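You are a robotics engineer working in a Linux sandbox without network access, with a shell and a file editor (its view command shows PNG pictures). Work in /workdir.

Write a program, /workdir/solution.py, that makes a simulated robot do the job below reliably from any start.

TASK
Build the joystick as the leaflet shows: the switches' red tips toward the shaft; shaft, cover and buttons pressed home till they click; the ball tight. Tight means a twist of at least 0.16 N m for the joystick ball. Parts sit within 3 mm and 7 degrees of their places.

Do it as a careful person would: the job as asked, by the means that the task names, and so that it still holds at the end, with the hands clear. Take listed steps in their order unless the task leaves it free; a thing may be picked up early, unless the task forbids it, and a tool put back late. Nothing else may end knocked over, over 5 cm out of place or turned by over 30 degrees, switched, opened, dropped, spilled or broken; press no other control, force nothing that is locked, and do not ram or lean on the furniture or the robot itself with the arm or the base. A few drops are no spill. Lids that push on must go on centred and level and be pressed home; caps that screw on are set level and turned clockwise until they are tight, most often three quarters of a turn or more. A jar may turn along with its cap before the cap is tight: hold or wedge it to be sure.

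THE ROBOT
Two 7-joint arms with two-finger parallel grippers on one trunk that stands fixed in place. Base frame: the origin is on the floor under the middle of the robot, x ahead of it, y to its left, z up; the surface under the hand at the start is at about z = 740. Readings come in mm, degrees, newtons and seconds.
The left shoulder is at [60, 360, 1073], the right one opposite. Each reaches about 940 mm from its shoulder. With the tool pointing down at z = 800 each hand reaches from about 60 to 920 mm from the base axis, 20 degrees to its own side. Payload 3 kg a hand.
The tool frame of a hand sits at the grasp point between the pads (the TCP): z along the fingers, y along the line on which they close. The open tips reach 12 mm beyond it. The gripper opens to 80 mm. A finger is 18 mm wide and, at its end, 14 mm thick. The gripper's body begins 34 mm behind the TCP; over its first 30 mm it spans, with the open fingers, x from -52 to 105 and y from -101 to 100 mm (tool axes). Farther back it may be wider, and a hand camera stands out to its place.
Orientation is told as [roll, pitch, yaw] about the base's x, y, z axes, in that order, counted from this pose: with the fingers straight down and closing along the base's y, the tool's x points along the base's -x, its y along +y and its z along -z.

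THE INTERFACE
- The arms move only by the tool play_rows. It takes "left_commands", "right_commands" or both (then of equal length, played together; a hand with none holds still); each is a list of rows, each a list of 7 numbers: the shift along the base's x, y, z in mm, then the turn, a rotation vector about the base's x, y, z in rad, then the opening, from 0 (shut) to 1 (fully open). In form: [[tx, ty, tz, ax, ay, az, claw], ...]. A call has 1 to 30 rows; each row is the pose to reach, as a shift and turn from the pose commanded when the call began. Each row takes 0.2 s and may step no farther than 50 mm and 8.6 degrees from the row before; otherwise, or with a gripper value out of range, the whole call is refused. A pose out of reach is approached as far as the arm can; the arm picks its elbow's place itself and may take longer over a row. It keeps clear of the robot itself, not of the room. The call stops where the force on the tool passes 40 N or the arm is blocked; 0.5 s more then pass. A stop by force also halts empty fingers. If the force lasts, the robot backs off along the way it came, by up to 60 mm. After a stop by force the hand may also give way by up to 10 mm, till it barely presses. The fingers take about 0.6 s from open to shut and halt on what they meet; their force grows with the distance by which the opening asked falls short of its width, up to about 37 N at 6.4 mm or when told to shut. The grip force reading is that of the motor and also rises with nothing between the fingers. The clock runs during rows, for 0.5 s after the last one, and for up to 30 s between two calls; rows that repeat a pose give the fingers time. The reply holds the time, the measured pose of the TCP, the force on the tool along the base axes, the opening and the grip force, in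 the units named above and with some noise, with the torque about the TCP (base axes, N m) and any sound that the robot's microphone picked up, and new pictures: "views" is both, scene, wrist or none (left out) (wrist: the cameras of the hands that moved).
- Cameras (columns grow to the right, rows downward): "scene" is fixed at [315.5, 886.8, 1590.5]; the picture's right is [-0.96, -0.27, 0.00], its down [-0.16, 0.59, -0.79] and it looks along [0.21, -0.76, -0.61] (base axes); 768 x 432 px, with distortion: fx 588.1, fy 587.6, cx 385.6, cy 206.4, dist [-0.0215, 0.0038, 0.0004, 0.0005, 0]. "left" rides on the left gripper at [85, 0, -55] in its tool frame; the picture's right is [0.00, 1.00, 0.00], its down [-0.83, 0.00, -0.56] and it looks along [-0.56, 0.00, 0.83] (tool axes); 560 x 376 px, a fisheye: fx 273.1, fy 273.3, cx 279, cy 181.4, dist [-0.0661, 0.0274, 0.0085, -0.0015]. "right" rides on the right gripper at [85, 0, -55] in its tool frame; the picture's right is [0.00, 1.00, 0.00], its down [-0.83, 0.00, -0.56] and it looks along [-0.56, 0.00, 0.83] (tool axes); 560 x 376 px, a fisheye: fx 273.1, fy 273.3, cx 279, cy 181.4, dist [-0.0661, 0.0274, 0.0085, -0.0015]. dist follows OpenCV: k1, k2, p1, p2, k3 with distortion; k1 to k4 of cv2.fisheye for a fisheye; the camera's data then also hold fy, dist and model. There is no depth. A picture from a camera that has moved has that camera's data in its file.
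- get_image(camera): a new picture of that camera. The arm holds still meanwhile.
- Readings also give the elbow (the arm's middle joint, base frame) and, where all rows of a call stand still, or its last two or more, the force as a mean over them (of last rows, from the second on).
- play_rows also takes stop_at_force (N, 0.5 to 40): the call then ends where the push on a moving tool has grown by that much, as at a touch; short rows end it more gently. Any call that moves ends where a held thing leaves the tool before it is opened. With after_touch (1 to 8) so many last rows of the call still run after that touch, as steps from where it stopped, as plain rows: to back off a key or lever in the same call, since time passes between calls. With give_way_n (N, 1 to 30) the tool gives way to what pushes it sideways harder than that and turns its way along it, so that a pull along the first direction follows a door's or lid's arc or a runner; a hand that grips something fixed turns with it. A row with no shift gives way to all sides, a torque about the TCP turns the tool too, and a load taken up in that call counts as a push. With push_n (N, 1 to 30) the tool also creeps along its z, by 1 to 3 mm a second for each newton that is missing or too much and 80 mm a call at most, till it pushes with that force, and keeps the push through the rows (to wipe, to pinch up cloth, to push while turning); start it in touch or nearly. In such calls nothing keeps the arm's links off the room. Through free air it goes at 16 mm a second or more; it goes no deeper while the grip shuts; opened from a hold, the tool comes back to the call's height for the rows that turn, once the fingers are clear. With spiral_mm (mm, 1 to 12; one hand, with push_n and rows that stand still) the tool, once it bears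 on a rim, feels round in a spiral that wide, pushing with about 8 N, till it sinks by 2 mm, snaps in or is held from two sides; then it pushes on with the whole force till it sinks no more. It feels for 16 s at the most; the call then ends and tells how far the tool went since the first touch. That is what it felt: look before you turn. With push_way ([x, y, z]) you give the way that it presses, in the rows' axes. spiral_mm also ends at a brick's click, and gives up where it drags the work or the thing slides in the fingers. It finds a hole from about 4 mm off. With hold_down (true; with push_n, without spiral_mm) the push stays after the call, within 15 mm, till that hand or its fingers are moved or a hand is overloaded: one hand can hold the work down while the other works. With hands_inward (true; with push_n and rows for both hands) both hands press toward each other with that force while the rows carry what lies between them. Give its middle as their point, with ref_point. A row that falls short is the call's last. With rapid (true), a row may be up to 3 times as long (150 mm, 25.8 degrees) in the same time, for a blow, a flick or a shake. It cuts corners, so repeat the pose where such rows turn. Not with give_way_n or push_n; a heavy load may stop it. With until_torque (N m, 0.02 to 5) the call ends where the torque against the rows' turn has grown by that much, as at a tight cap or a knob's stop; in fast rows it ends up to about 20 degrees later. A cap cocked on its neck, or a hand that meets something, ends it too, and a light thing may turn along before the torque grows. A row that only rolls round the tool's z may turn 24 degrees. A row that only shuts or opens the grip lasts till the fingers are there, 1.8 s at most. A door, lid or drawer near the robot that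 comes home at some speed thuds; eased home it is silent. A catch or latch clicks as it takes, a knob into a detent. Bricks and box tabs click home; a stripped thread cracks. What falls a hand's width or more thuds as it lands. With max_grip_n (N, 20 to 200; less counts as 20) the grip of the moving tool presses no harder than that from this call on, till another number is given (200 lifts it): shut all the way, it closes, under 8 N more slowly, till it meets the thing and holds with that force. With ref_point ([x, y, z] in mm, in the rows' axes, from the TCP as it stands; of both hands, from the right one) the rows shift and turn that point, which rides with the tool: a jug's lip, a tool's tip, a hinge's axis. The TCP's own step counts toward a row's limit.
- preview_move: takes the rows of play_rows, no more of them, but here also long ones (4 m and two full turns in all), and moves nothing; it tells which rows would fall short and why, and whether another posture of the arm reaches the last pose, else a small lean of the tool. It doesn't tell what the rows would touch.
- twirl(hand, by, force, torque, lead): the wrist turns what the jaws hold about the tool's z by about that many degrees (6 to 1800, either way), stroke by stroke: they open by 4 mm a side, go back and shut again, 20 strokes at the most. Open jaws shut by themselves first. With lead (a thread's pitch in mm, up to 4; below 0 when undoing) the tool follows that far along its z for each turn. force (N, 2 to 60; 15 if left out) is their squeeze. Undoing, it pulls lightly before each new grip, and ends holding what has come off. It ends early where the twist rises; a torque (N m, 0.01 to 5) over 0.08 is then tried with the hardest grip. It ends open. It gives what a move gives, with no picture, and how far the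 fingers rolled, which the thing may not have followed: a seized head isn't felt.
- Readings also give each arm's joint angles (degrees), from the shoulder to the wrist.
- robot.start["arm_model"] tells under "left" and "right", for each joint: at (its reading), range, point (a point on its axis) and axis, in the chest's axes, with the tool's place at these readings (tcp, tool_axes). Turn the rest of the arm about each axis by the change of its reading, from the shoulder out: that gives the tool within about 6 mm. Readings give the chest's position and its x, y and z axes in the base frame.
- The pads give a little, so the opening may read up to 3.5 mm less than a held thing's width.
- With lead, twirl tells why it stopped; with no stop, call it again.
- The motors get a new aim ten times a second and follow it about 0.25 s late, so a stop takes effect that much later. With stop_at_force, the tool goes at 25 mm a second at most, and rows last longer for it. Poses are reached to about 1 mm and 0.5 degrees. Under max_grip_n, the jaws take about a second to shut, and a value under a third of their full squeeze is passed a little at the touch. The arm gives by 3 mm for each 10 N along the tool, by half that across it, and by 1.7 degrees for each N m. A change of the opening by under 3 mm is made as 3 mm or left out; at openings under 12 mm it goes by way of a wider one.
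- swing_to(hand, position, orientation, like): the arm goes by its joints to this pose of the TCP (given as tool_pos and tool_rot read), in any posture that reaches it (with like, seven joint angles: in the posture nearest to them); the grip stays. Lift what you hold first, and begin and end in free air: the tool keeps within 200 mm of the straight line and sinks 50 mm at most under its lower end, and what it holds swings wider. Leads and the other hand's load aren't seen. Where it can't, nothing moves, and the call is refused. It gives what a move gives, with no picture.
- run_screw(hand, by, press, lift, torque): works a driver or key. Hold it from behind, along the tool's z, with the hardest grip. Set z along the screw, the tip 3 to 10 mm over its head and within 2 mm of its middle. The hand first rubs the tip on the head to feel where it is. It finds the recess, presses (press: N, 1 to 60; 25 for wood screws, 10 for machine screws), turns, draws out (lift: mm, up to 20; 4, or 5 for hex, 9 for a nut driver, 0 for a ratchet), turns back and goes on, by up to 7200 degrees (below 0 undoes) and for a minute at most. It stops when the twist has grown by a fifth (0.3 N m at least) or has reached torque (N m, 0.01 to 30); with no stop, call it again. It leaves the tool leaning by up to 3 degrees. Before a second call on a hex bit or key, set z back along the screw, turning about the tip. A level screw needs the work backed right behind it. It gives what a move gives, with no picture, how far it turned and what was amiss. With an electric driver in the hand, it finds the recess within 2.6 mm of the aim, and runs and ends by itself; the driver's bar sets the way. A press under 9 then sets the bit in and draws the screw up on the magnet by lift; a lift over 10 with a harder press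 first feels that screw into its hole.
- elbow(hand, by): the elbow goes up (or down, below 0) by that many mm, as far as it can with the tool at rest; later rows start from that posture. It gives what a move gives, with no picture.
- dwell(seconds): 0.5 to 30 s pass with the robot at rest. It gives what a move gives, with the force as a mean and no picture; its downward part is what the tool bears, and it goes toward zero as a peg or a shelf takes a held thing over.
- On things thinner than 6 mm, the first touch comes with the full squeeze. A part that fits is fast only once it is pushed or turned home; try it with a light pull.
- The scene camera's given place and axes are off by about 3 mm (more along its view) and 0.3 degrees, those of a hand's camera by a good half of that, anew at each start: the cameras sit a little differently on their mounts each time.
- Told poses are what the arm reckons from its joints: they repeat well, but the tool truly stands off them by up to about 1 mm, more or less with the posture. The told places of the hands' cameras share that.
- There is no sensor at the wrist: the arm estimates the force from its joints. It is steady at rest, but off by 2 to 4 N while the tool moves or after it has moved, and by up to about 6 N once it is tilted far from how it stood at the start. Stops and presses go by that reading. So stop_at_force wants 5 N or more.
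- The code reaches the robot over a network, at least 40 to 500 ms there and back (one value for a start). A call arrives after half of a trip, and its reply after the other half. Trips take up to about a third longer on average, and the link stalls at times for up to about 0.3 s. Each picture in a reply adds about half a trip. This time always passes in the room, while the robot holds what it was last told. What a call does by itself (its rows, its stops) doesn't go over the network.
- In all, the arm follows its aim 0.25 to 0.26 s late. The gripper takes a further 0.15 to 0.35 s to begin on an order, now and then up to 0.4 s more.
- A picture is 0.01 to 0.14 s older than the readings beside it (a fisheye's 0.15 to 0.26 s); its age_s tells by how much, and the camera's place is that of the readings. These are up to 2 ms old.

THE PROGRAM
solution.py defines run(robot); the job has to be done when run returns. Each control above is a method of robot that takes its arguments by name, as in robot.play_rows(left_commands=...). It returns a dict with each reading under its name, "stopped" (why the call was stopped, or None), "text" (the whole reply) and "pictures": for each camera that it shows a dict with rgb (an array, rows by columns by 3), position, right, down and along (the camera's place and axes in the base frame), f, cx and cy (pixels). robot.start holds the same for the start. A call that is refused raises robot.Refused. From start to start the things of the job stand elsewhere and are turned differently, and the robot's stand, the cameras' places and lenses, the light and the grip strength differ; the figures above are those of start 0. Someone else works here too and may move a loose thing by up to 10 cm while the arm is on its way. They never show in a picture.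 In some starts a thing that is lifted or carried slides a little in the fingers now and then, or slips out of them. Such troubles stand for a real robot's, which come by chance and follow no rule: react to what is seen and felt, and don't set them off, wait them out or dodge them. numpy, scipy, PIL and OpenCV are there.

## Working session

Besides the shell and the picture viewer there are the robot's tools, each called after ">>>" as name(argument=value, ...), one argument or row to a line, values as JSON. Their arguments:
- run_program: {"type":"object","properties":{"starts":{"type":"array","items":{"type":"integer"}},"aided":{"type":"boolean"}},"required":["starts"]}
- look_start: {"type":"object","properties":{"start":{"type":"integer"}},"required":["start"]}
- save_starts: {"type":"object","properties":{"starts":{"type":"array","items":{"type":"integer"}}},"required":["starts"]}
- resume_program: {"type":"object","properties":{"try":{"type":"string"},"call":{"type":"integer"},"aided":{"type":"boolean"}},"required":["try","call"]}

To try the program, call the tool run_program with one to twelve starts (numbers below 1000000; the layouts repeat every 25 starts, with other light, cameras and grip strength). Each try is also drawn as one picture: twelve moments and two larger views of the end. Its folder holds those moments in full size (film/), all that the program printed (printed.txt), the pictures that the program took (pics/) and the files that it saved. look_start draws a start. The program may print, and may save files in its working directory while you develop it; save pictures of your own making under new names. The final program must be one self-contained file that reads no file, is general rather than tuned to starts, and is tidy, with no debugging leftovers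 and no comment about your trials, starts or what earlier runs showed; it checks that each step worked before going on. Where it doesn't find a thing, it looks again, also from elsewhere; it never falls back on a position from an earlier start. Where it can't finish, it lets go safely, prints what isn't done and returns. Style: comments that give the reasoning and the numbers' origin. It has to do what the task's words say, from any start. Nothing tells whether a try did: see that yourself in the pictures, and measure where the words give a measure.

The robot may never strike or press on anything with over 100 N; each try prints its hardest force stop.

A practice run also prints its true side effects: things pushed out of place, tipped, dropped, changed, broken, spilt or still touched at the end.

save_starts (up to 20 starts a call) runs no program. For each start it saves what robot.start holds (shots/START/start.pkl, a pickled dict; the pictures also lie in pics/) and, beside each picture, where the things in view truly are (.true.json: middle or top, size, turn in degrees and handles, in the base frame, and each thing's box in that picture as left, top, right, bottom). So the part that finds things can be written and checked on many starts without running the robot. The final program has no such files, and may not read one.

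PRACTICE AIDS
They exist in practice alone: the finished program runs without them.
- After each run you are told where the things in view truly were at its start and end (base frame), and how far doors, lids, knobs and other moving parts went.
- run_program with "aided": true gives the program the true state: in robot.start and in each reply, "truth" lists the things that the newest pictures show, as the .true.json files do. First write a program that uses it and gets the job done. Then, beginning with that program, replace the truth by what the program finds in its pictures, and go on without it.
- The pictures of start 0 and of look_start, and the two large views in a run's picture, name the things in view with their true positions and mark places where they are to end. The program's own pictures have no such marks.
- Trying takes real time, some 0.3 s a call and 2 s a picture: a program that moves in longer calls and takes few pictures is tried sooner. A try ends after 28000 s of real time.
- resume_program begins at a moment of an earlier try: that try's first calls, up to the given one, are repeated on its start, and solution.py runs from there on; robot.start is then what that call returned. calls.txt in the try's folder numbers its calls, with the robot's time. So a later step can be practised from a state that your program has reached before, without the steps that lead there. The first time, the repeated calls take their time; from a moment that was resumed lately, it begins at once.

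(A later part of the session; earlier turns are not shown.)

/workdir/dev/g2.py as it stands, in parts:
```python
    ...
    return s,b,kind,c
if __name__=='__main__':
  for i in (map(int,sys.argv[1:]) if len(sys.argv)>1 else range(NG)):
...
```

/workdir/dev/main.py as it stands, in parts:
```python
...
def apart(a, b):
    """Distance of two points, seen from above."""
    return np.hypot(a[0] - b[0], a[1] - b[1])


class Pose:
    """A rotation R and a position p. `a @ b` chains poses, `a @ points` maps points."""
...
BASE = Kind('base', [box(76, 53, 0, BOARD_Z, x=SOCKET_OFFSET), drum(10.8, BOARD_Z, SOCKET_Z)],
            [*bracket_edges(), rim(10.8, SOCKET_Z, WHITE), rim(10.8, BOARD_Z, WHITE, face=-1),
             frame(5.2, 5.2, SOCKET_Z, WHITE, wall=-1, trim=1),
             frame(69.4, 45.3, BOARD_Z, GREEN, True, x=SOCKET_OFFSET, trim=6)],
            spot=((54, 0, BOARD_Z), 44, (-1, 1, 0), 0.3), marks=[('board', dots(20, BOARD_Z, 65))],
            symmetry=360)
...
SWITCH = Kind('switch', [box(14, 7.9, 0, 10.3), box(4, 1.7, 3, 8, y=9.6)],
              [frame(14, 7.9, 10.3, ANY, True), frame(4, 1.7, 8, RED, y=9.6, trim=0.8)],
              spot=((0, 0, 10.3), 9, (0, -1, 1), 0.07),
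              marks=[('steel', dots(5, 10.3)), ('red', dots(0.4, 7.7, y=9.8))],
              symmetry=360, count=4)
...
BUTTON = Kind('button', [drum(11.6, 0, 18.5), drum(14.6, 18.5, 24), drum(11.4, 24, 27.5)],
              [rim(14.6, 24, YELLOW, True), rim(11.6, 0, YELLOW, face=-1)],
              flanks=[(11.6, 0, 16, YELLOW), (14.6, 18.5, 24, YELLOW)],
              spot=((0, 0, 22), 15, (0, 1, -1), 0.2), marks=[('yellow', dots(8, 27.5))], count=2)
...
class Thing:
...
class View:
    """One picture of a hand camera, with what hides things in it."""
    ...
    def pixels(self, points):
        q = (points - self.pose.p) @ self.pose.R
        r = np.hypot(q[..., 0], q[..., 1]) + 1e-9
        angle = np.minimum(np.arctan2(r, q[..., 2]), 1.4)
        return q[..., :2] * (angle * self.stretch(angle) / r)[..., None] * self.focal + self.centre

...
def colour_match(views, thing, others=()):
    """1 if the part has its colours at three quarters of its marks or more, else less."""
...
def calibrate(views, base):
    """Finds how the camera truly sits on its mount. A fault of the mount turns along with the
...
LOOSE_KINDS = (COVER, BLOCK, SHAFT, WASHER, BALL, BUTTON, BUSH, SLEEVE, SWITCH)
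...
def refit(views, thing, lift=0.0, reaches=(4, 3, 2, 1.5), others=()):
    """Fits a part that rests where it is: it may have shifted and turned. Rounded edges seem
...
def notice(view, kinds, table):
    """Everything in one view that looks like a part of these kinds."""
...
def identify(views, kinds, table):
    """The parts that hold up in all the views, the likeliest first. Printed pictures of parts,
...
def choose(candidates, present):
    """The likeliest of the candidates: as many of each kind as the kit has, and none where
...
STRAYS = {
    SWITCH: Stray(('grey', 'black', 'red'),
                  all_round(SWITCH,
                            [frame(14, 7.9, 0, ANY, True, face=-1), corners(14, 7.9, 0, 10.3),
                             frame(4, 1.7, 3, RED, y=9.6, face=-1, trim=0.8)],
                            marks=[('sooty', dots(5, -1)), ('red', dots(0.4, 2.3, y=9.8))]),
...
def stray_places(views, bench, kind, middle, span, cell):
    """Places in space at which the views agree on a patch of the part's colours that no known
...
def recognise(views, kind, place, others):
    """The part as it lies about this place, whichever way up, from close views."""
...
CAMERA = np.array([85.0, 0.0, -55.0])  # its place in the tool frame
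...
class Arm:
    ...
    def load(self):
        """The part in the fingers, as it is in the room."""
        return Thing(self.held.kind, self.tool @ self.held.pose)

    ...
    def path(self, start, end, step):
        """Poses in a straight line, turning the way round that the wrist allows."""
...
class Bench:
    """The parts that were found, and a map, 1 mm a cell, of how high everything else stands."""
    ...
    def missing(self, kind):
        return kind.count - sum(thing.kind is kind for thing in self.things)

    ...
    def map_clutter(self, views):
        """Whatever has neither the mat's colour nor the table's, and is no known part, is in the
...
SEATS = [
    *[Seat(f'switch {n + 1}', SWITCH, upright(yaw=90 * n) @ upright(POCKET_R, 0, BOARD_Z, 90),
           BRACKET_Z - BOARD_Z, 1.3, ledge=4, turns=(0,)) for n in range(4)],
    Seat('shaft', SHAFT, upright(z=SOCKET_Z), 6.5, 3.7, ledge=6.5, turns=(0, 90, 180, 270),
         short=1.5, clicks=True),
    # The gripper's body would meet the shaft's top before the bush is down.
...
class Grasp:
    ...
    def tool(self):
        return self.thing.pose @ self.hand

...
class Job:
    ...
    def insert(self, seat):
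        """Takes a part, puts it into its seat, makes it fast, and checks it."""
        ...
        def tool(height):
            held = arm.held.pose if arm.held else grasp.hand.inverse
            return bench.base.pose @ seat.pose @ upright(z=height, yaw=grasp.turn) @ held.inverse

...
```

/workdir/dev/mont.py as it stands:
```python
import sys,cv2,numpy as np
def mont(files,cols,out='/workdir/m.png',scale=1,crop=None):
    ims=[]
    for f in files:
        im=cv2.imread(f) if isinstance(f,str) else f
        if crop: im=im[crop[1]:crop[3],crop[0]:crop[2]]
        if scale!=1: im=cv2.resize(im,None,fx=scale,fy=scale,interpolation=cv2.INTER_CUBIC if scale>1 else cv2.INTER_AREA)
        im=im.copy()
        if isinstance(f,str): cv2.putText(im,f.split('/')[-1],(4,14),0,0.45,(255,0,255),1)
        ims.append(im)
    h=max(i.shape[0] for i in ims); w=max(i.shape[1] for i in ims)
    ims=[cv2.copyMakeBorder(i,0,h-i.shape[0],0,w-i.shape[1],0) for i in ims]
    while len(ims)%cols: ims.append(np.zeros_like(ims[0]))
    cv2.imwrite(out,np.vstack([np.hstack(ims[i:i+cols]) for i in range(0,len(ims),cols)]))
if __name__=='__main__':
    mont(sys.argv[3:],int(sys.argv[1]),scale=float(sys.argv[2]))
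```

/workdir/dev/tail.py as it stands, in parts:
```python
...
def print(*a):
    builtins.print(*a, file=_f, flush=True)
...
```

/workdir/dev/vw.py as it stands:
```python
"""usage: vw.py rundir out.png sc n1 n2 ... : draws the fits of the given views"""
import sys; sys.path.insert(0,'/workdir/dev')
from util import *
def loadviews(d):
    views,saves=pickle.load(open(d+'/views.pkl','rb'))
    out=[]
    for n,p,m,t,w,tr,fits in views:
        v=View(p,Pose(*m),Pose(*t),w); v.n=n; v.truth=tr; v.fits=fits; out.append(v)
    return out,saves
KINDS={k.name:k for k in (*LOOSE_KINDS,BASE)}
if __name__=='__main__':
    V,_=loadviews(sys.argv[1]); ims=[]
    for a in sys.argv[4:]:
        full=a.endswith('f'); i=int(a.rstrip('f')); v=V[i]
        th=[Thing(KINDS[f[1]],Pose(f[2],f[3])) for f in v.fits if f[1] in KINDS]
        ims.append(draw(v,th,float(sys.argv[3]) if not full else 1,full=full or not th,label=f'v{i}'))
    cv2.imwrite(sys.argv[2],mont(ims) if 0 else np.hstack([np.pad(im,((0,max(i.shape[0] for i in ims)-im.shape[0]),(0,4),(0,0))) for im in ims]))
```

View /workdir/runs/039_start102/film.png

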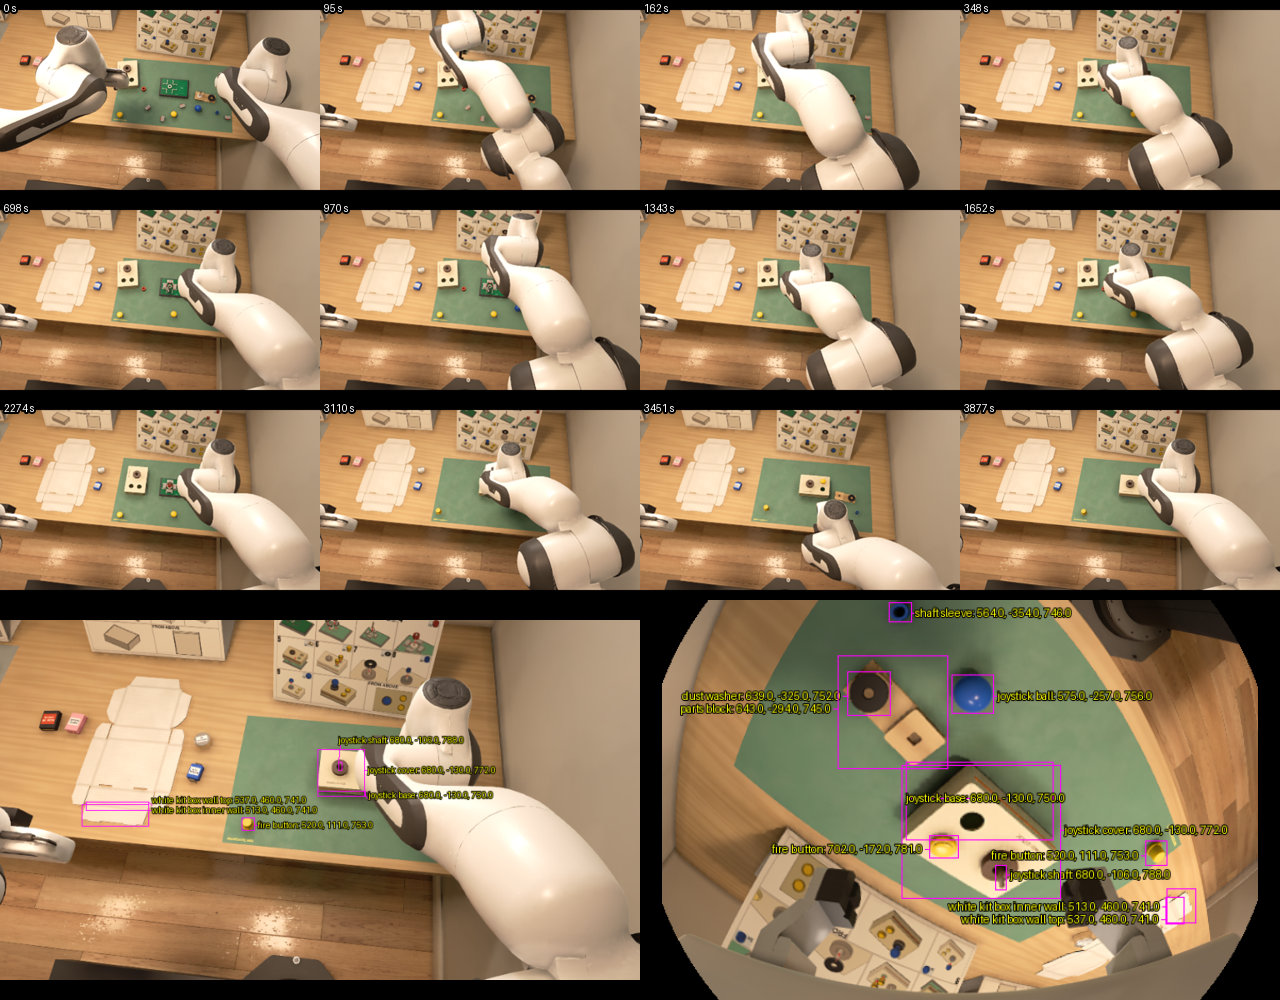

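```bash
cd /workdir; cat dev/util.py | head -60; cat > dev/pv.py <<'EOF'
import sys; sys.path.insert(0,'/workdir/dev')
from g1 import *
import json
CAM=Pose(np.array([[0,1,0],[-0.83,0,-0.56],[-0.56,0,0.83]]).T,CAMERA)
u,_,vt=np.linalg.svd(CAM.R); CAM.R=u@vt
def calls(d): return sorted(int(os.path.basename(f).split('_')[0]) for f in glob.glob(f'/workdir/runs/{d}/pics/*_right.json'))
def pv(d,n,w=80):
    f=f'/workdir/runs/{d}/pics/{n:03d}_right'
    p=json.load(open(f+'.json')); p['rgb']=cv2.imread(f+'.png')[...,::-1]
    v=View(p,Pose(),Pose(),w); v.tool=v.told@CAM.inverse; v.n=n; return v
def groups(d):
    out=[]
    for n in calls(d):
        p=json.load(open(f'/workdir/runs/{d}/pics/{n:03d}_right.json')); out.append((n,p['position']))
    return out
EOF
python3 - <<'EOF'
import sys; sys.path.insert(0,'/workdir/dev')
from pv import *
g=groups('039_start102')
# print surveys and look_rounds
i=0
while i<len(g):
    n,p=g[i]
    if p[2]>1000 and i+6<len(g) and all(q[2]>990 for _,q in g[i:i+7]): print('\nS',n,end=' '); i+=7; continue
    if i+3<len(g):
        P=np.array([q for _,q in g[i:i+4]]); c=P.mean(0); r=np.hypot(*(P-c)[:,:2].T)
        if abs(r-85).max()<25 and np.hypot(*(P[0]-P[2])[:2])>130: print('R',n,c.round().astype(int).tolist(),end=' '); i+=4; continue
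    print('.',end=''); i+=1
EOF
```

```text
import sys,pickle,json; sys.path.insert(0,'/workdir/dev')
from main import *
from mont import mont
CAMPOSE=Pose(np.array([[0,1,0],[-0.827,0,-0.562],[-0.562,0,0.827]]).T,(85,0,-55))
u_,_,v_=np.linalg.svd(CAMPOSE.R); CAMPOSE.R=u_@v_
def mkview(p,mount=Pose(),w=80):
    v=View(p,mount,None,w); v.tool=v.told@CAMPOSE.inverse; return v
def draw(v,things,sc=3,pad=25,others=(),full=False,label=''):
    uvs=[];oks=[]
    for t in things:
        P,uv,n,tn=v.outline(t.kind,t.pose); s=v.shows(P,others); uvs.append(uv); oks.append(s)
    uv=np.vstack(uvs) if uvs else np.zeros((0,2)); ok=np.concatenate(oks) if oks else []
    if full: lo=np.array([0,0]); hi=np.array([560,376])
    else: lo=np.clip(uv.min(0)-pad,0,(540,356)).astype(int); hi=np.clip(uv.max(0)+pad,(20,20),(560,376)).astype(int)
    im=cv2.resize(v.rgb[lo[1]:hi[1],lo[0]:hi[0],::-1].astype(np.uint8),None,fx=sc,fy=sc,interpolation=cv2.INTER_CUBIC)
    for u,o in zip(uv,ok): cv2.circle(im,tuple(np.round((u-lo+0.5)*sc-0.5).astype(int).tolist()),1 if sc>1.5 else 0,(255,255,0) if o else (255,0,255),-1)
    if label: cv2.putText(im,label,(3,12),0,0.4,(255,255,255))
    return im
def ps(t): return f'{t.kind.name} ({t.pose.p[0]:.2f},{t.pose.p[1]:.2f},{t.pose.p[2]:.2f}) yaw {t.pose.yaw:.1f} tilt {t.pose.tilt:.1f} s={t.score:.2f}'
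NAMES={'micro switch':SWITCH,'centring bush':BUSH,'dust washer':WASHER,'shaft sleeve':SLEEVE,'joystick shaft':SHAFT,'joystick cover':COVER,'fire button':BUTTON,'joystick ball':BALL,'joystick base':BASE,'parts block':BLOCK}
def truths(ts):
    d={}
    for t in ts:
        if t['name'] in NAMES:
            k=NAMES[t['name']]; R=turn(Z,t['yaw']); p=np.array(t['centre'])-R@k.middle
            d[(k.name,tuple(t['centre']))]=Thing(k,Pose(R,p))
    return list(d.values())
def loadsurvey(d):
    log=pickle.load(open(d+'/log.pkl','rb'))
    V={n:View(p,Pose(),Pose(R,t),w) for n,p,R,t,w,_ in log}
    return V,truths([t for l in log for t in l[5]])
import glob
SURV=['runs/012_start1']+sorted(glob.glob('runs/013_*'))
......
S 30 ....
S 96 R 123 [653, -100, 892] R 140 [449, -160, 939] R 156 [429, -180, 947] R 175 [591, -171, 866] ....R 226 [580, -159, 852] .....
S 293 R 319 [657, -98, 887] R 335 [409, -262, 936] R 350 [417, -250, 947] 
S 366 R 391 [657, -98, 888] R 407 [449, -226, 944] R 421 [445, -190, 903] 
S 437 R 461 [653, -102, 892] R 476 [641, -70, 939] R 491 [465, -218, 943] 
S 506 R 531 [653, -102, 891] R 545 [461, -174, 947] R 560 [389, -254, 939] 
S 575 R 600 [657, -98, 887] R 616 [816, -108, 947] R 630 [823, -134, 935] 
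S 646 R 669 [653, -102, 891] R 684 [385, -114, 944] R 698 [377, -274, 931] 
S 714 R 739 [657, -98, 887] R 754 [441, -234, 927] R 768 [449, -178, 943] 
S 784 R 809 [657, -98, 887] R 824 [429, -262, 943] R 838 [421, -274, 932] 
S 854 R 878 [657, -98, 887] R 894 [421, -266, 927] R 908 [633, -54, 947] ..R 1023 [571, -75, 871] ....R 1061 [626, -184, 906] ........
S 1149 R 1172 [722, 69, 952] ...
S 1206 R 1229 [722, 71, 949] .R 1248 [694, -72, 906] ..
S 1292 R 1316 [549, 144, 884] R 1331 [409, -43, 895] R 1345 [404, -175, 907] R 1360 [555, -146, 891] 
S 1391 R 1415 [661, -170, 904] R 1429 [429, -198, 931] R 1443 [413, -58, 892] 
S 1459 R 1482 [661, -170, 904] R 1496 [441, -198, 940] R 1510 [421, -70, 900] 
S 1525 R 1549 [661, -170, 904] R 1564 [529, 118, 888] R 1578 [393, -170, 928] 
S 1593 R 1617 [660, -169, 900] R 1636 [525, 130, 876] R 1650 [401, -161, 895] 
S 1665 R 1688 [660, -170, 904] R 1703 [413, -202, 927] R 1717 [544, 130, 883] 
S 1732 R 1755 [448, -210, 936] R 1769 [564, 110, 883] R 1783 [433, -189, 907] 
S 1799 R 1822 [545, 98, 872] R 1836 [416, -198, 912] R 1850 [848, -263, 898] 
S 1870 R 1894 [660, -170, 904] R 1908 [524, 70, 883] R 1922 [425, -198, 940] 
S 1937 R 1960 [517, 95, 880] R 1974 [401, -161, 911] R 1989 [397, -34, 896] 
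```

```bash
cd /workdir; python3 - <<'EOF'
import sys; sys.path.insert(0,'/workdir/dev')
from pv import *
d='039_start102'; C=calls(d)
def grp(n,k): i=C.index(n); return [pv(d,m) for m in C[i:i+k]]
def crop(v,p,R=60,s=240):
    u=v.pixels(np.array(p,float)).astype(int); im=np.pad(v.rgb,((R,R),(R,R),(0,0)))[max(u[1],0):max(u[1],0)+2*R,max(u[0],0):max(u[0],0)+2*R,::-1].astype(np.uint8)
    return cv2.resize(im,(s,s),interpolation=cv2.INTER_CUBIC)
rows=[np.hstack([crop(v,(657,-100,760),70) for v in grp(123,4)]),np.hstack([crop(v,(657,-100,760),70) for v in grp(319,4)]),np.hstack([crop(v,(520,111,754)) for v in grp(1564,4)])]
S=grp(1525,7)
rows.append(np.hstack([cv2.resize(v.rgb[...,::-1].astype(np.uint8),(480,322)) for v in (S[0],S[2])]))
cv2.imwrite('m.png',np.vstack(rows))
for v in S: print(v.mat.round(2), v.pose.p.round())
EOF
```

```text
[-0.18 -0.26  5.  ] [ 540.  127. 1066.]
[-0.17 -0.27  5.09] [ 540.  -23. 1066.]
[-0.16 -0.27  5.06] [ 540. -193. 1065.]
[-0.16 -0.27  5.11] [ 540. -343. 1066.]
[-0.17 -0.27  4.96] [ 641. -264. 1036.]
[-0.17 -0.27  5.06] [ 640. -113. 1036.]
[-0.17 -0.26  5.04] [ 640.   37. 1036.]
```

View /workdir/m.png

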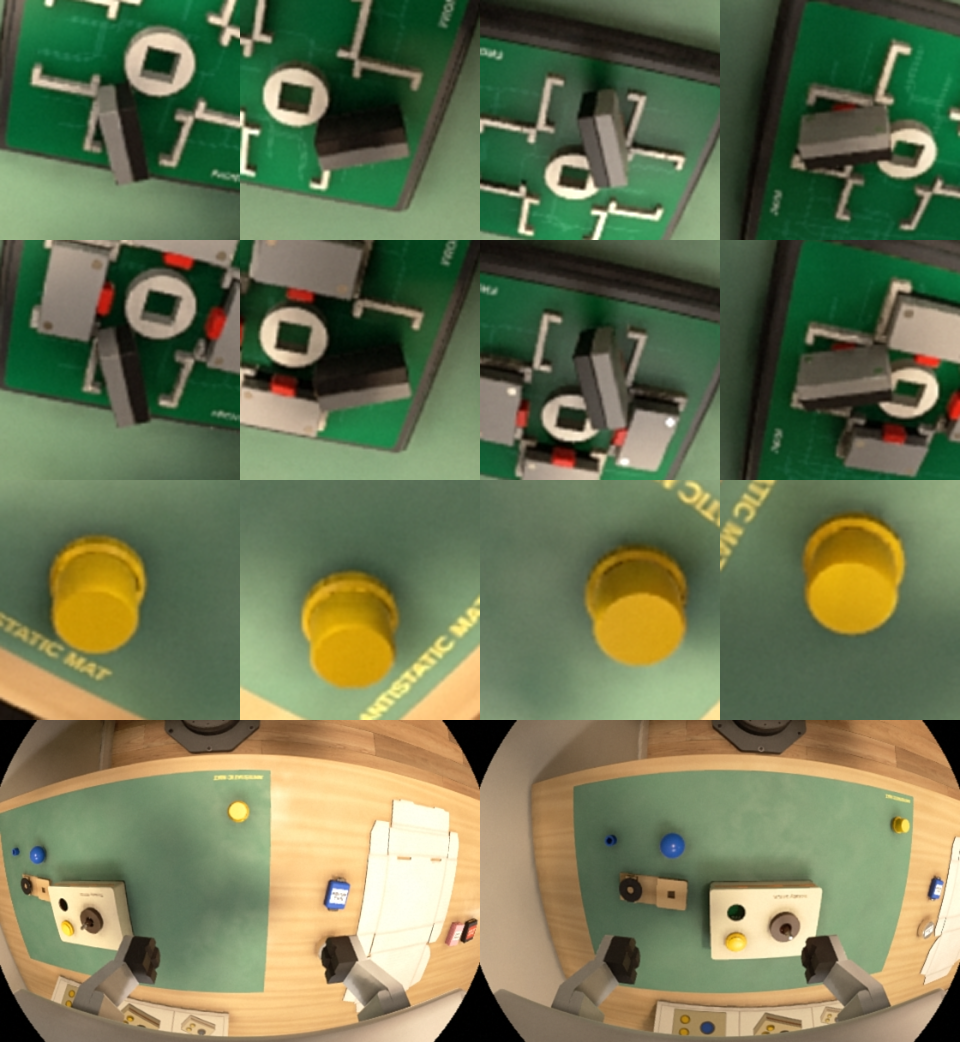

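```bash
cd /workdir; cat > dev/t61.py <<'EOF'
import sys,time; sys.path.insert(0,'/workdir/dev')
from pv import *
import main; main.trace=lambda *a:None
d='039_start102'; C=calls(d)
def grp(n,k): i=C.index(n); return [pv(d,m) for m in C[i:i+k]]
V0=grp(C[2],4) if 0 else None
first=[pv(d,m) for m in C[:6]]
base=max(notice(first[0],[BASE],740),key=lambda t:t.score)
mount,bp=calibrate(first[1:5],base.pose)
def grp(n,k):
    i=C.index(n); out=[pv(d,m) for m in C[i:i+k]]
    for v in out: v.pose=v.told@mount
    return out
def bench(upto):
    b=Bench(Thing(BASE,bp,seated=True)); b.things+=[Thing(s.kind,bp@s.pose,seated=True) for s in SEATS[:upto]]; return b
if __name__=='__main__':
    print(ps(Thing(BASE,bp)),mount.p)
    b=bench(8); S=grp(1525,7)
    kinds=[k for k in LOOSE_KINDS if b.missing(k)]
    b.things=choose(identify(S,kinds,b.table),b.things); b.map_clutter(S)
    print([ps(t) for t in b.things if not t.seated])
    print(stray_places(S,b,BUTTON,b.base.middle,400,4)[:8])
    for n,pl in ((1564,(529,118,768)),(1636,(525,130,756)),(1316,(549,144,764))):
        V=grp(n,4); P=stray_places(V,b,BUTTON,np.array(pl),36,1.5); print(n,P)
        for p in P[:2]: print('  ',ps(recognise(V,BUTTON,p,[])))
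    for n,upto in ((123,0),(319,3),(391,3),(461,3)):
        b=bench(upto); V=grp(n,4); P=stray_places(V,b,SWITCH,np.array((657,-100,760.)),36,1.5); print(n,P)
        for p in P[:2]: t=recognise(V,SWITCH,p,b.things[1:]); print('  ',ps(t),t.pose.R[2].round(2), colour_match(V,Thing(STRAYS[SWITCH].model,t.pose),b.things[1:]))
EOF
time python3 dev/t61.py
```

```text
base (680.87,-105.72,740.00) yaw -89.7 tilt 0.0 s=1.00 [ 0.10912251 -0.57067459  1.06518217]
['sleeve (566.04,-356.19,740.00) yaw 0.0 tilt 0.0 s=0.86', 'washer (640.13,-326.70,751.00) yaw 0.0 tilt 0.0 s=0.83', 'ball (575.82,-257.53,740.00) yaw 0.0 tilt 0.0 s=0.80', 'block (647.34,-263.98,740.00) yaw -96.4 tilt 0.0 s=0.75']
[[ 661.00912828 -170.21505654  782.        ]
 [ 529.00912828  121.78494346  762.        ]
 [ 397.00912828 -174.21505654  814.        ]
 [ 893.00912828 -258.21505654  782.        ]
 [ 913.00912828  -98.21505654  786.        ]
 [ 393.00912828  -30.21505654  790.        ]
 [ 461.00912828  -14.21505654  822.        ]
 [ 449.00912828  -38.21505654  782.        ]]
1564 [[517.  119.5 751. ]]
   button (516.66,121.12,765.62) yaw 168.0 tilt 179.5 s=0.41
1636 [[534.  140.5 754. ]]
   button (532.68,141.51,767.88) yaw 162.0 tilt 177.1 s=0.27
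1316 [[549.  162.  752.5]]
   button (549.41,164.55,767.91) yaw -168.1 tilt 168.7 s=0.32
123 [[ 658.5  -97.   763. ]
 [ 661.5 -131.5  817. ]
 [ 621.  -107.5  815.5]]
   switch (659.80,-104.13,766.93) yaw 24.3 tilt 87.1 s=0.25 [ 0.04 -1.    0.05] 0.3888888888888889
   switch (665.97,-132.68,813.06) yaw 171.2 tilt 92.2 s=0.02 [ 0.05 -1.   -0.04] 0.07407407407407407
319 [[ 658.5  -97.   761.5]
 [ 648.   -65.5  815.5]
 [ 621.  -106.   815.5]
 [ 621.  -121.   829. ]
 [ 621.   -71.5  829. ]]
   switch (658.86,-102.79,759.65) yaw 25.2 tilt 105.8 s=0.24 [-0.02 -0.96 -0.27] 0.5555555555555556
   switch (648.20,-66.58,821.54) yaw -6.6 tilt 113.6 s=0.00 [ 0.18 -0.9  -0.4 ] 0.0
391 [[ 658.5  -97.   761.5]
 [ 648.   -67.   814. ]
 [ 622.5 -106.   814. ]
 [ 621.  -121.   829. ]
 [ 621.   -70.   829. ]]
   switch (658.67,-102.91,759.53) yaw 24.4 tilt 106.7 s=0.24 [-0.02 -0.96 -0.29] 0.5555555555555556
   switch (650.14,-75.54,807.63) yaw -176.9 tilt 166.7 s=0.03 [-0.21  0.08 -0.97] 0.16666666666666666
461 [[ 658.5  -97.   761.5]
 [ 648.   -71.5  809.5]
 [ 622.5 -107.5  812.5]
 [ 690.   -91.   811. ]]
   switch (659.14,-102.00,760.21) yaw 24.6 tilt 104.0 s=0.32 [-0.02 -0.97 -0.24] 0.6666666666666666
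   switch (654.08,-70.67,807.97) yaw 179.0 tilt 115.9 s=0.04 [-0.1  -0.89 -0.44] 0.17777777777777778
real	0m26.539s
user	0m26.517s
sys	0m0.240s
```

```bash
cd /workdir; cat > dev/t62.py <<'EOF'
import sys; sys.path.insert(0,'/workdir/dev')
from t61 import *
sw=[(140,0),(156,0),(335,3),(421,3),(476,3),(616,3),(630,3),(908,3),(531,3),(600,3),(669,3),(739,3),(809,3),(878,3)]
bt=[(1316,7),(1331,7),(1415,8),(1482,8),(1429,8),(1564,8),(1636,8),(1717,8),(1769,8),(1822,8),(1850,8),(1908,8),(1960,8)]
kind,L=(SWITCH,sw) if sys.argv[1]=='s' else (BUTTON,bt)
for n,upto in L:
    b=bench(upto); V=grp(n,4); c=np.mean([v.tool.p for v in V],0)-65*Z
    P=stray_places(V,b,kind,c,36,1.5); print(n,c.round())
    for p in P[:2]:
        t=recognise(V,kind,p,[x for x in b.things[1:] if apart(x.middle,c)<120])
        each=[refit([v],t,0.3,(6,4,3,2,1.5)) for v in V]
        print('    ',p,ps(t),'each',[(round(e.score,2),(e.pose.p-t.pose.p)[:2].round(1).tolist()) for e in each] if t.score>0.15 else '')
EOF
(timeout 280 python3 dev/t62.py s > /tmp/s.txt &  timeout 280 python3 dev/t62.py b > /tmp/b.txt; wait); cat /tmp/s.txt /tmp/b.txt | sed 's/np.float64//g'; grep -h "examined" runs/0{27,32,33}_*/log.txt | grep -o "examined [a-z]*.*" | awk '{print $2,$NF}' | sed 's/(.* s/ /; s/)//' | sort | tr '\n' ';' | cut -c1-2500
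```

```text
140 [ 449. -160.  819.]
     [ 413.09098214 -195.9872572   812.5       ] switch (421.57,-200.94,807.42) yaw 89.5 tilt 7.4 s=0.00 each 
     [ 413.09098214 -177.9872572   752.5       ] switch (410.91,-174.70,746.92) yaw 122.8 tilt 162.8 s=0.17 each [(np.float32(0.3), [1.4, 0.2]), (np.float32(0.27), [3.9, -1.2]), (np.float32(0.23), [-1.6, 0.2]), (np.float32(0.27), [-0.9, -1.2])]
156 [ 429. -180.  828.]
     [ 395.93748009 -216.11022864  818.5       ] switch (404.35,-224.08,815.92) yaw 89.1 tilt 78.2 s=0.00 each 
     [ 392.93748009 -193.61022864  754.        ] switch (394.04,-185.88,745.75) yaw 152.1 tilt 100.2 s=0.16 each [(np.float32(0.36), [0.6, 0.4]), (np.float32(0.21), [1.5, 0.3]), (np.float32(0.35), [-0.0, -0.1]), (np.float32(0.32), [0.7, -1.4])]
335 [ 409. -262.  816.]
     [ 373.10938971 -292.01242146  829.        ] switch (366.97,-303.61,822.31) yaw -3.3 tilt 106.7 s=0.17 each [(np.float32(0.37), [5.3, -0.6]), (np.float32(0.33), [0.7, -0.6]), (np.float32(0.59), [0.8, 0.8]), (np.float32(0.13), [-2.5, 0.5])]
     [ 401.60938971 -235.01242146  742.        ] switch (396.87,-234.74,737.99) yaw -93.2 tilt 91.9 s=0.00 each 
421 [ 445. -190.  784.]
     [ 409.29705148 -226.1118575   782.5       ] switch (408.15,-222.90,782.90) yaw -91.2 tilt 89.6 s=0.00 each 
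     [ 409.29705148 -191.6118575   826.        ] switch (403.12,-195.49,829.33) yaw 89.9 tilt 176.1 s=0.17 each [(np.float32(0.27), [0.3, 2.5]), (np.float32(0.36), [0.1, 0.3]), (np.float32(0.59), [0.1, -0.2]), (np.float32(0.05), [-2.6, 0.4])]
476 [641. -70. 820.]
     [657.59362863 -98.56495739 763.        ] switch (655.79,-94.42,766.75) yaw -161.1 tilt 108.5 s=0.41 each [(np.float32(0.44), [-0.2, -0.6]), (np.float32(0.79), [-1.5, 1.0]), (np.float32(0.46), [1.8, 1.6]), (np.float32(0.47), [0.3, 0.8])]
     [642.59362863 -62.56495739 824.5       ] switch (651.19,-60.25,821.88) yaw 177.1 tilt 98.9 s=0.09 each 
616 [ 816. -108.  828.]
     [ 850.76754889 -134.53495169  826.        ] switch (839.91,-127.23,819.52) yaw -87.0 tilt 79.1 s=0.00 each 
     [837.26754889 -73.03495169 829.        ] switch (838.06,-75.31,831.01) yaw -87.2 tilt 83.6 s=0.00 each 
630 [ 823. -134.  816.]
     [ 857.05679922 -140.36811194  818.5       ] switch (858.79,-138.09,810.89) yaw -89.9 tilt 99.6 s=0.00 each 
     [ 857.05679922 -162.86811194  815.5       ] switch (856.11,-162.28,809.82) yaw 175.0 tilt 76.7 s=0.00 each 
908 [633. -54. 828.]
     [658.54849831 -90.13487714 766.        ] switch (655.31,-92.27,769.95) yaw -165.7 tilt 105.8 s=0.35 each [(np.float32(0.41), [0.9, 0.7]), (np.float32(0.47), [0.8, 0.3]), (np.float32(0.46), [0.1, 0.1]), (np.float32(0.64), [-0.1, 0.2])]
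     [658.54849831 -24.13487714 814.        ] switch (652.93,-35.97,819.38) yaw 77.6 tilt 117.3 s=0.01 each 
531 [ 653. -102.  772.]
     [657.5576442  -97.65334953 763.        ] switch (658.77,-102.13,758.39) yaw 21.2 tilt 100.2 s=0.30 each [(np.float32(0.44), [1.2, 0.9]), (np.float32(0.45), [0.4, -1.6]), (np.float32(0.41), [-0.1, -0.4]), (np.float32(0.62), [0.2, -0.0])]
     [647.0576442  -69.15334953 814.        ] switch (653.93,-70.64,807.79) yaw 178.7 tilt 116.2 s=0.02 each 
600 [657. -98. 768.]
     [658.51369873 -96.47703458 761.5       ] switch (658.83,-102.03,758.09) yaw 20.4 tilt 100.1 s=0.21 each [(np.float32(0.4), [-0.1, 0.6]), (np.float32(0.35), [0.1, -1.3]), (np.float32(0.41), [1.9, 0.6]), (np.float32(0.64), [-0.3, -0.9])]
     [649.51369873 -69.47703458 809.5       ] switch (655.55,-69.69,803.92) yaw 178.0 tilt 105.4 s=0.08 each 
669 [ 653. -102.  772.]
     [657.42489622 -97.52594656 763.        ] switch (658.54,-101.97,758.63) yaw 20.0 tilt 99.5 s=0.26 each [(np.float32(0.35), [1.0, 0.9]), (np.float32(0.46), [0.7, -2.2]), (np.float32(0.48), [0.2, -0.2]), (np.float32(0.73), [-0.5, -0.2])]
     [646.92489622 -69.02594656 814.        ] switch (655.02,-62.31,818.03) yaw 161.0 tilt 90.3 s=0.00 each 
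739 [657. -98. 768.]
     [658.6943451  -96.58102995 763.        ] switch (658.83,-101.98,759.42) yaw 22.2 tilt 101.2 s=0.32 each [(np.float32(0.45), [0.1, 0.3]), (np.float32(0.47), [-0.6, -0.3]), (np.float32(0.54), [4.1, 1.2]), (np.float32(0.58), [1.5, 0.6])]
     [649.6943451  -69.58102995 809.5       ] switch (654.70,-70.43,804.02) yaw -163.8 tilt 90.9 s=0.02 each 
809 [657. -98. 768.]
     [658.44747804 -96.65997862 761.5       ] switch (657.75,-101.07,759.95) yaw 4.7 tilt 112.8 s=0.32 each [(np.float32(0.3), [-0.1, 0.3]), (np.float32(0.37), [0.4, -1.1]), (np.float32(0.37), [-0.1, -0.9]), (np.float32(0.62), [0.2, -0.1])]
     [649.44747804 -69.65997862 809.5       ] switch (655.61,-69.27,806.65) yaw 177.6 tilt 114.9 s=0.11 each 
878 [657. -98. 768.]
     [658.67009252 -96.65562791 763.        ] switch (659.79,-102.47,759.26) yaw 24.6 tilt 105.0 s=0.28 each [(np.float32(0.47), [-1.5, 0.3]), (np.float32(0.46), [-0.5, -1.3]), (np.float32(0.46), [1.1, 0.3]), (np.float32(0.59), [0.8, 0.4])]
     [649.67009252 -71.15562791 806.5       ] switch (654.37,-71.79,797.75) yaw -160.4 tilt 91.4 s=0.03 each 
1316 [549. 144. 764.]
     [548.51046731 162.08270164 752.5       ] button (549.40,164.56,767.87) yaw -168.1 tilt 168.6 s=0.33 each [(np.float32(0.38), [-1.3, -1.2]), (np.float32(0.35), [1.0, -2.5]), (np.float32(0.31), [-2.0, 1.3]), (np.float32(0.48), [0.2, 1.3])]
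     [578.51046731 109.58270164 829.        ] button (570.22,89.49,831.20) yaw 169.5 tilt 88.5 s=0.11 each 
1331 [409. -43. 776.]
     [393.6448827 -42.7256061 766.       ] button (394.52,-48.07,749.97) yaw -139.4 tilt 82.1 s=0.12 each 
1415 [ 661. -170.  784.]
1482 [ 661. -170.  784.]
1429 [ 429. -198.  812.]
     [ 401.85064859 -211.51535285  766.        ] button (388.08,-222.74,767.08) yaw -72.6 tilt 89.9 s=0.11 each 
1564 [529. 118. 768.]
     [516.65771523 119.7943523  751.        ] button (516.66,121.30,765.53) yaw 168.0 tilt 178.9 s=0.41 each [(np.float32(0.6), [1.2, -1.9]), (np.float32(0.61), [-0.2, -0.1]), (np.float32(0.55), [-2.0, -1.4]), (np.float32(0.59), [0.1, 0.2])]
1636 [525. 131. 756.]
     [533.83655275 139.66984371 754.        ] button (532.28,141.26,767.88) yaw -162.1 tilt 175.4 s=0.30 each [(np.float32(0.15), [0.7, -3.1]), (np.float32(0.55), [-0.9, -1.5]), (np.float32(0.64), [-0.1, 0.2]), (np.float32(0.47), [1.7, -0.5])]
1717 [544. 130. 764.]
     [559.47365129 121.2200609  752.5       ] button (560.73,120.53,768.40) yaw -168.0 tilt 178.5 s=0.41 each [(np.float32(0.42), [1.1, 2.1]), (np.float32(0.5), [-0.2, 0.6]), (np.float32(0.52), [-1.9, -1.2]), (np.float32(0.4), [-0.1, -0.5])]
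     [517.47365129 100.2200609  815.5       ] button (525.20,81.72,811.78) yaw -112.9 tilt 104.5 s=0.10 each 
1769 [564. 110. 764.]
     [550.82280557 104.03568685 751.        ] button (552.58,104.18,766.91) yaw 180.0 tilt 177.4 s=0.34 each [(np.float32(0.53), [2.7, -0.1]), (np.float32(0.49), [-1.0, 0.0]), (np.float32(0.65), [0.1, 0.0]), (np.float32(0.17), [-3.5, -1.8])]
     [531.32280557 146.03568685 826.        ] button (512.00,138.54,830.45) yaw 130.3 tilt 90.7 s=0.08 each 
1822 [545.  98. 752.]
     [540.04787747  87.47936053 755.5       ] button (541.57,87.07,771.55) yaw -167.7 tilt 172.9 s=0.27 each [(np.float32(0.44), [2.6, 1.3]), (np.float32(0.5), [-0.6, 1.5]), (np.float32(0.28), [-0.4, -0.7]), (np.float32(0.35), [-1.8, -2.1])]
     [514.54787747 132.47936053 823.        ] button (519.55,128.45,823.94) yaw -130.3 tilt 79.4 s=0.09 each 
1850 [ 848. -263.  778.]
     [ 882.55681292 -258.62222244  778.        ] button (868.20,-259.67,768.54) yaw -24.3 tilt 88.0 s=0.20 each [(np.float32(0.19), [0.1, -0.3]), (np.float32(0.21), [-2.2, -1.2]), (np.float32(0.34), [4.7, -2.7]), (np.float32(0.17), [-0.3, -0.6])]
     [ 830.05681292 -299.12222244  823.        ] button (812.71,-313.78,825.87) yaw 109.8 tilt 83.5 s=0.09 each 
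1908 [524.  70. 764.]
     [516.86525957  86.92667344 751.        ] button (514.50,88.93,766.12) yaw -179.8 tilt 166.0 s=0.24 each [(np.float32(0.29), [3.4, -1.2]), (np.float32(0.45), [-2.0, -0.6]), (np.float32(0.28), [0.4, 0.2]), (np.float32(0.48), [0.5, 1.3])]
     [546.86525957  35.92667344 827.5       ] button (550.96,46.74,822.58) yaw 84.2 tilt 91.6 s=0.09 each 
1960 [517.  95. 760.]
     [513.66728133 108.24626272 755.5       ] button (512.46,106.88,768.31) yaw -174.2 tilt 173.7 s=0.33 each [(np.float32(0.39), [-0.8, -0.7]), (np.float32(0.43), [-2.6, 1.1]), (np.float32(0.7), [-0.1, -0.3]), (np.float32(0.42), [0.7, 0.3])]
button 0.16;button 0.17;button 0.20;button 0.37;button 0.47;button 0.56;button 0.59;cover 0.94;cover 0.96;shaft 0.28;shaft 0.29;shaft 0.33;shaft 0.34;shaft 0.37;shaft 0.50;shaft 0.51;shaft 0.52;shaft 0.52;shaft 0.52;shaft 0.53;shaft 0.53;shaft 0.53;shaft 0.53;shaft 0.54;shaft 0.54;shaft 0.54;shaft 0.54;shaft 0.55;shaft 0.55;shaft 0.55;shaft 0.55;shaft 0.55;shaft 0.55;shaft 0.55;shaft 0.55;shaft 0.55;shaft 0.56;shaft 0.56;shaft 0.56;shaft 0.56;shaft 0.56;shaft 0.56;shaft 0.56;shaft 0.56;shaft 0.56;shaft 0.56;shaft 0.56;shaft 0.56;shaft 0.56;shaft 0.57;shaft 0.57;shaft 0.57;shaft 0.57;shaft 0.57;shaft 0.57;shaft 0.57;shaft 0.57;shaft 0.58;shaft 0.58;shaft 0.58;shaft 0.58;shaft 0.58;shaft 0.58;shaft 0.58;shaft 0.58;shaft 0.58;shaft 0.59;shaft 0.59;shaft 0.59;shaft 0.59;shaft 0.59;shaft 0.59;shaft 0.60;shaft 0.60;shaft 0.60;shaft 0.61;shaft 0.61;shaft 0.61;shaft 0.61;shaft 0.64;sleeve 0.62;sleeve 0.62;switch 0.70;switch 0.71;
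```

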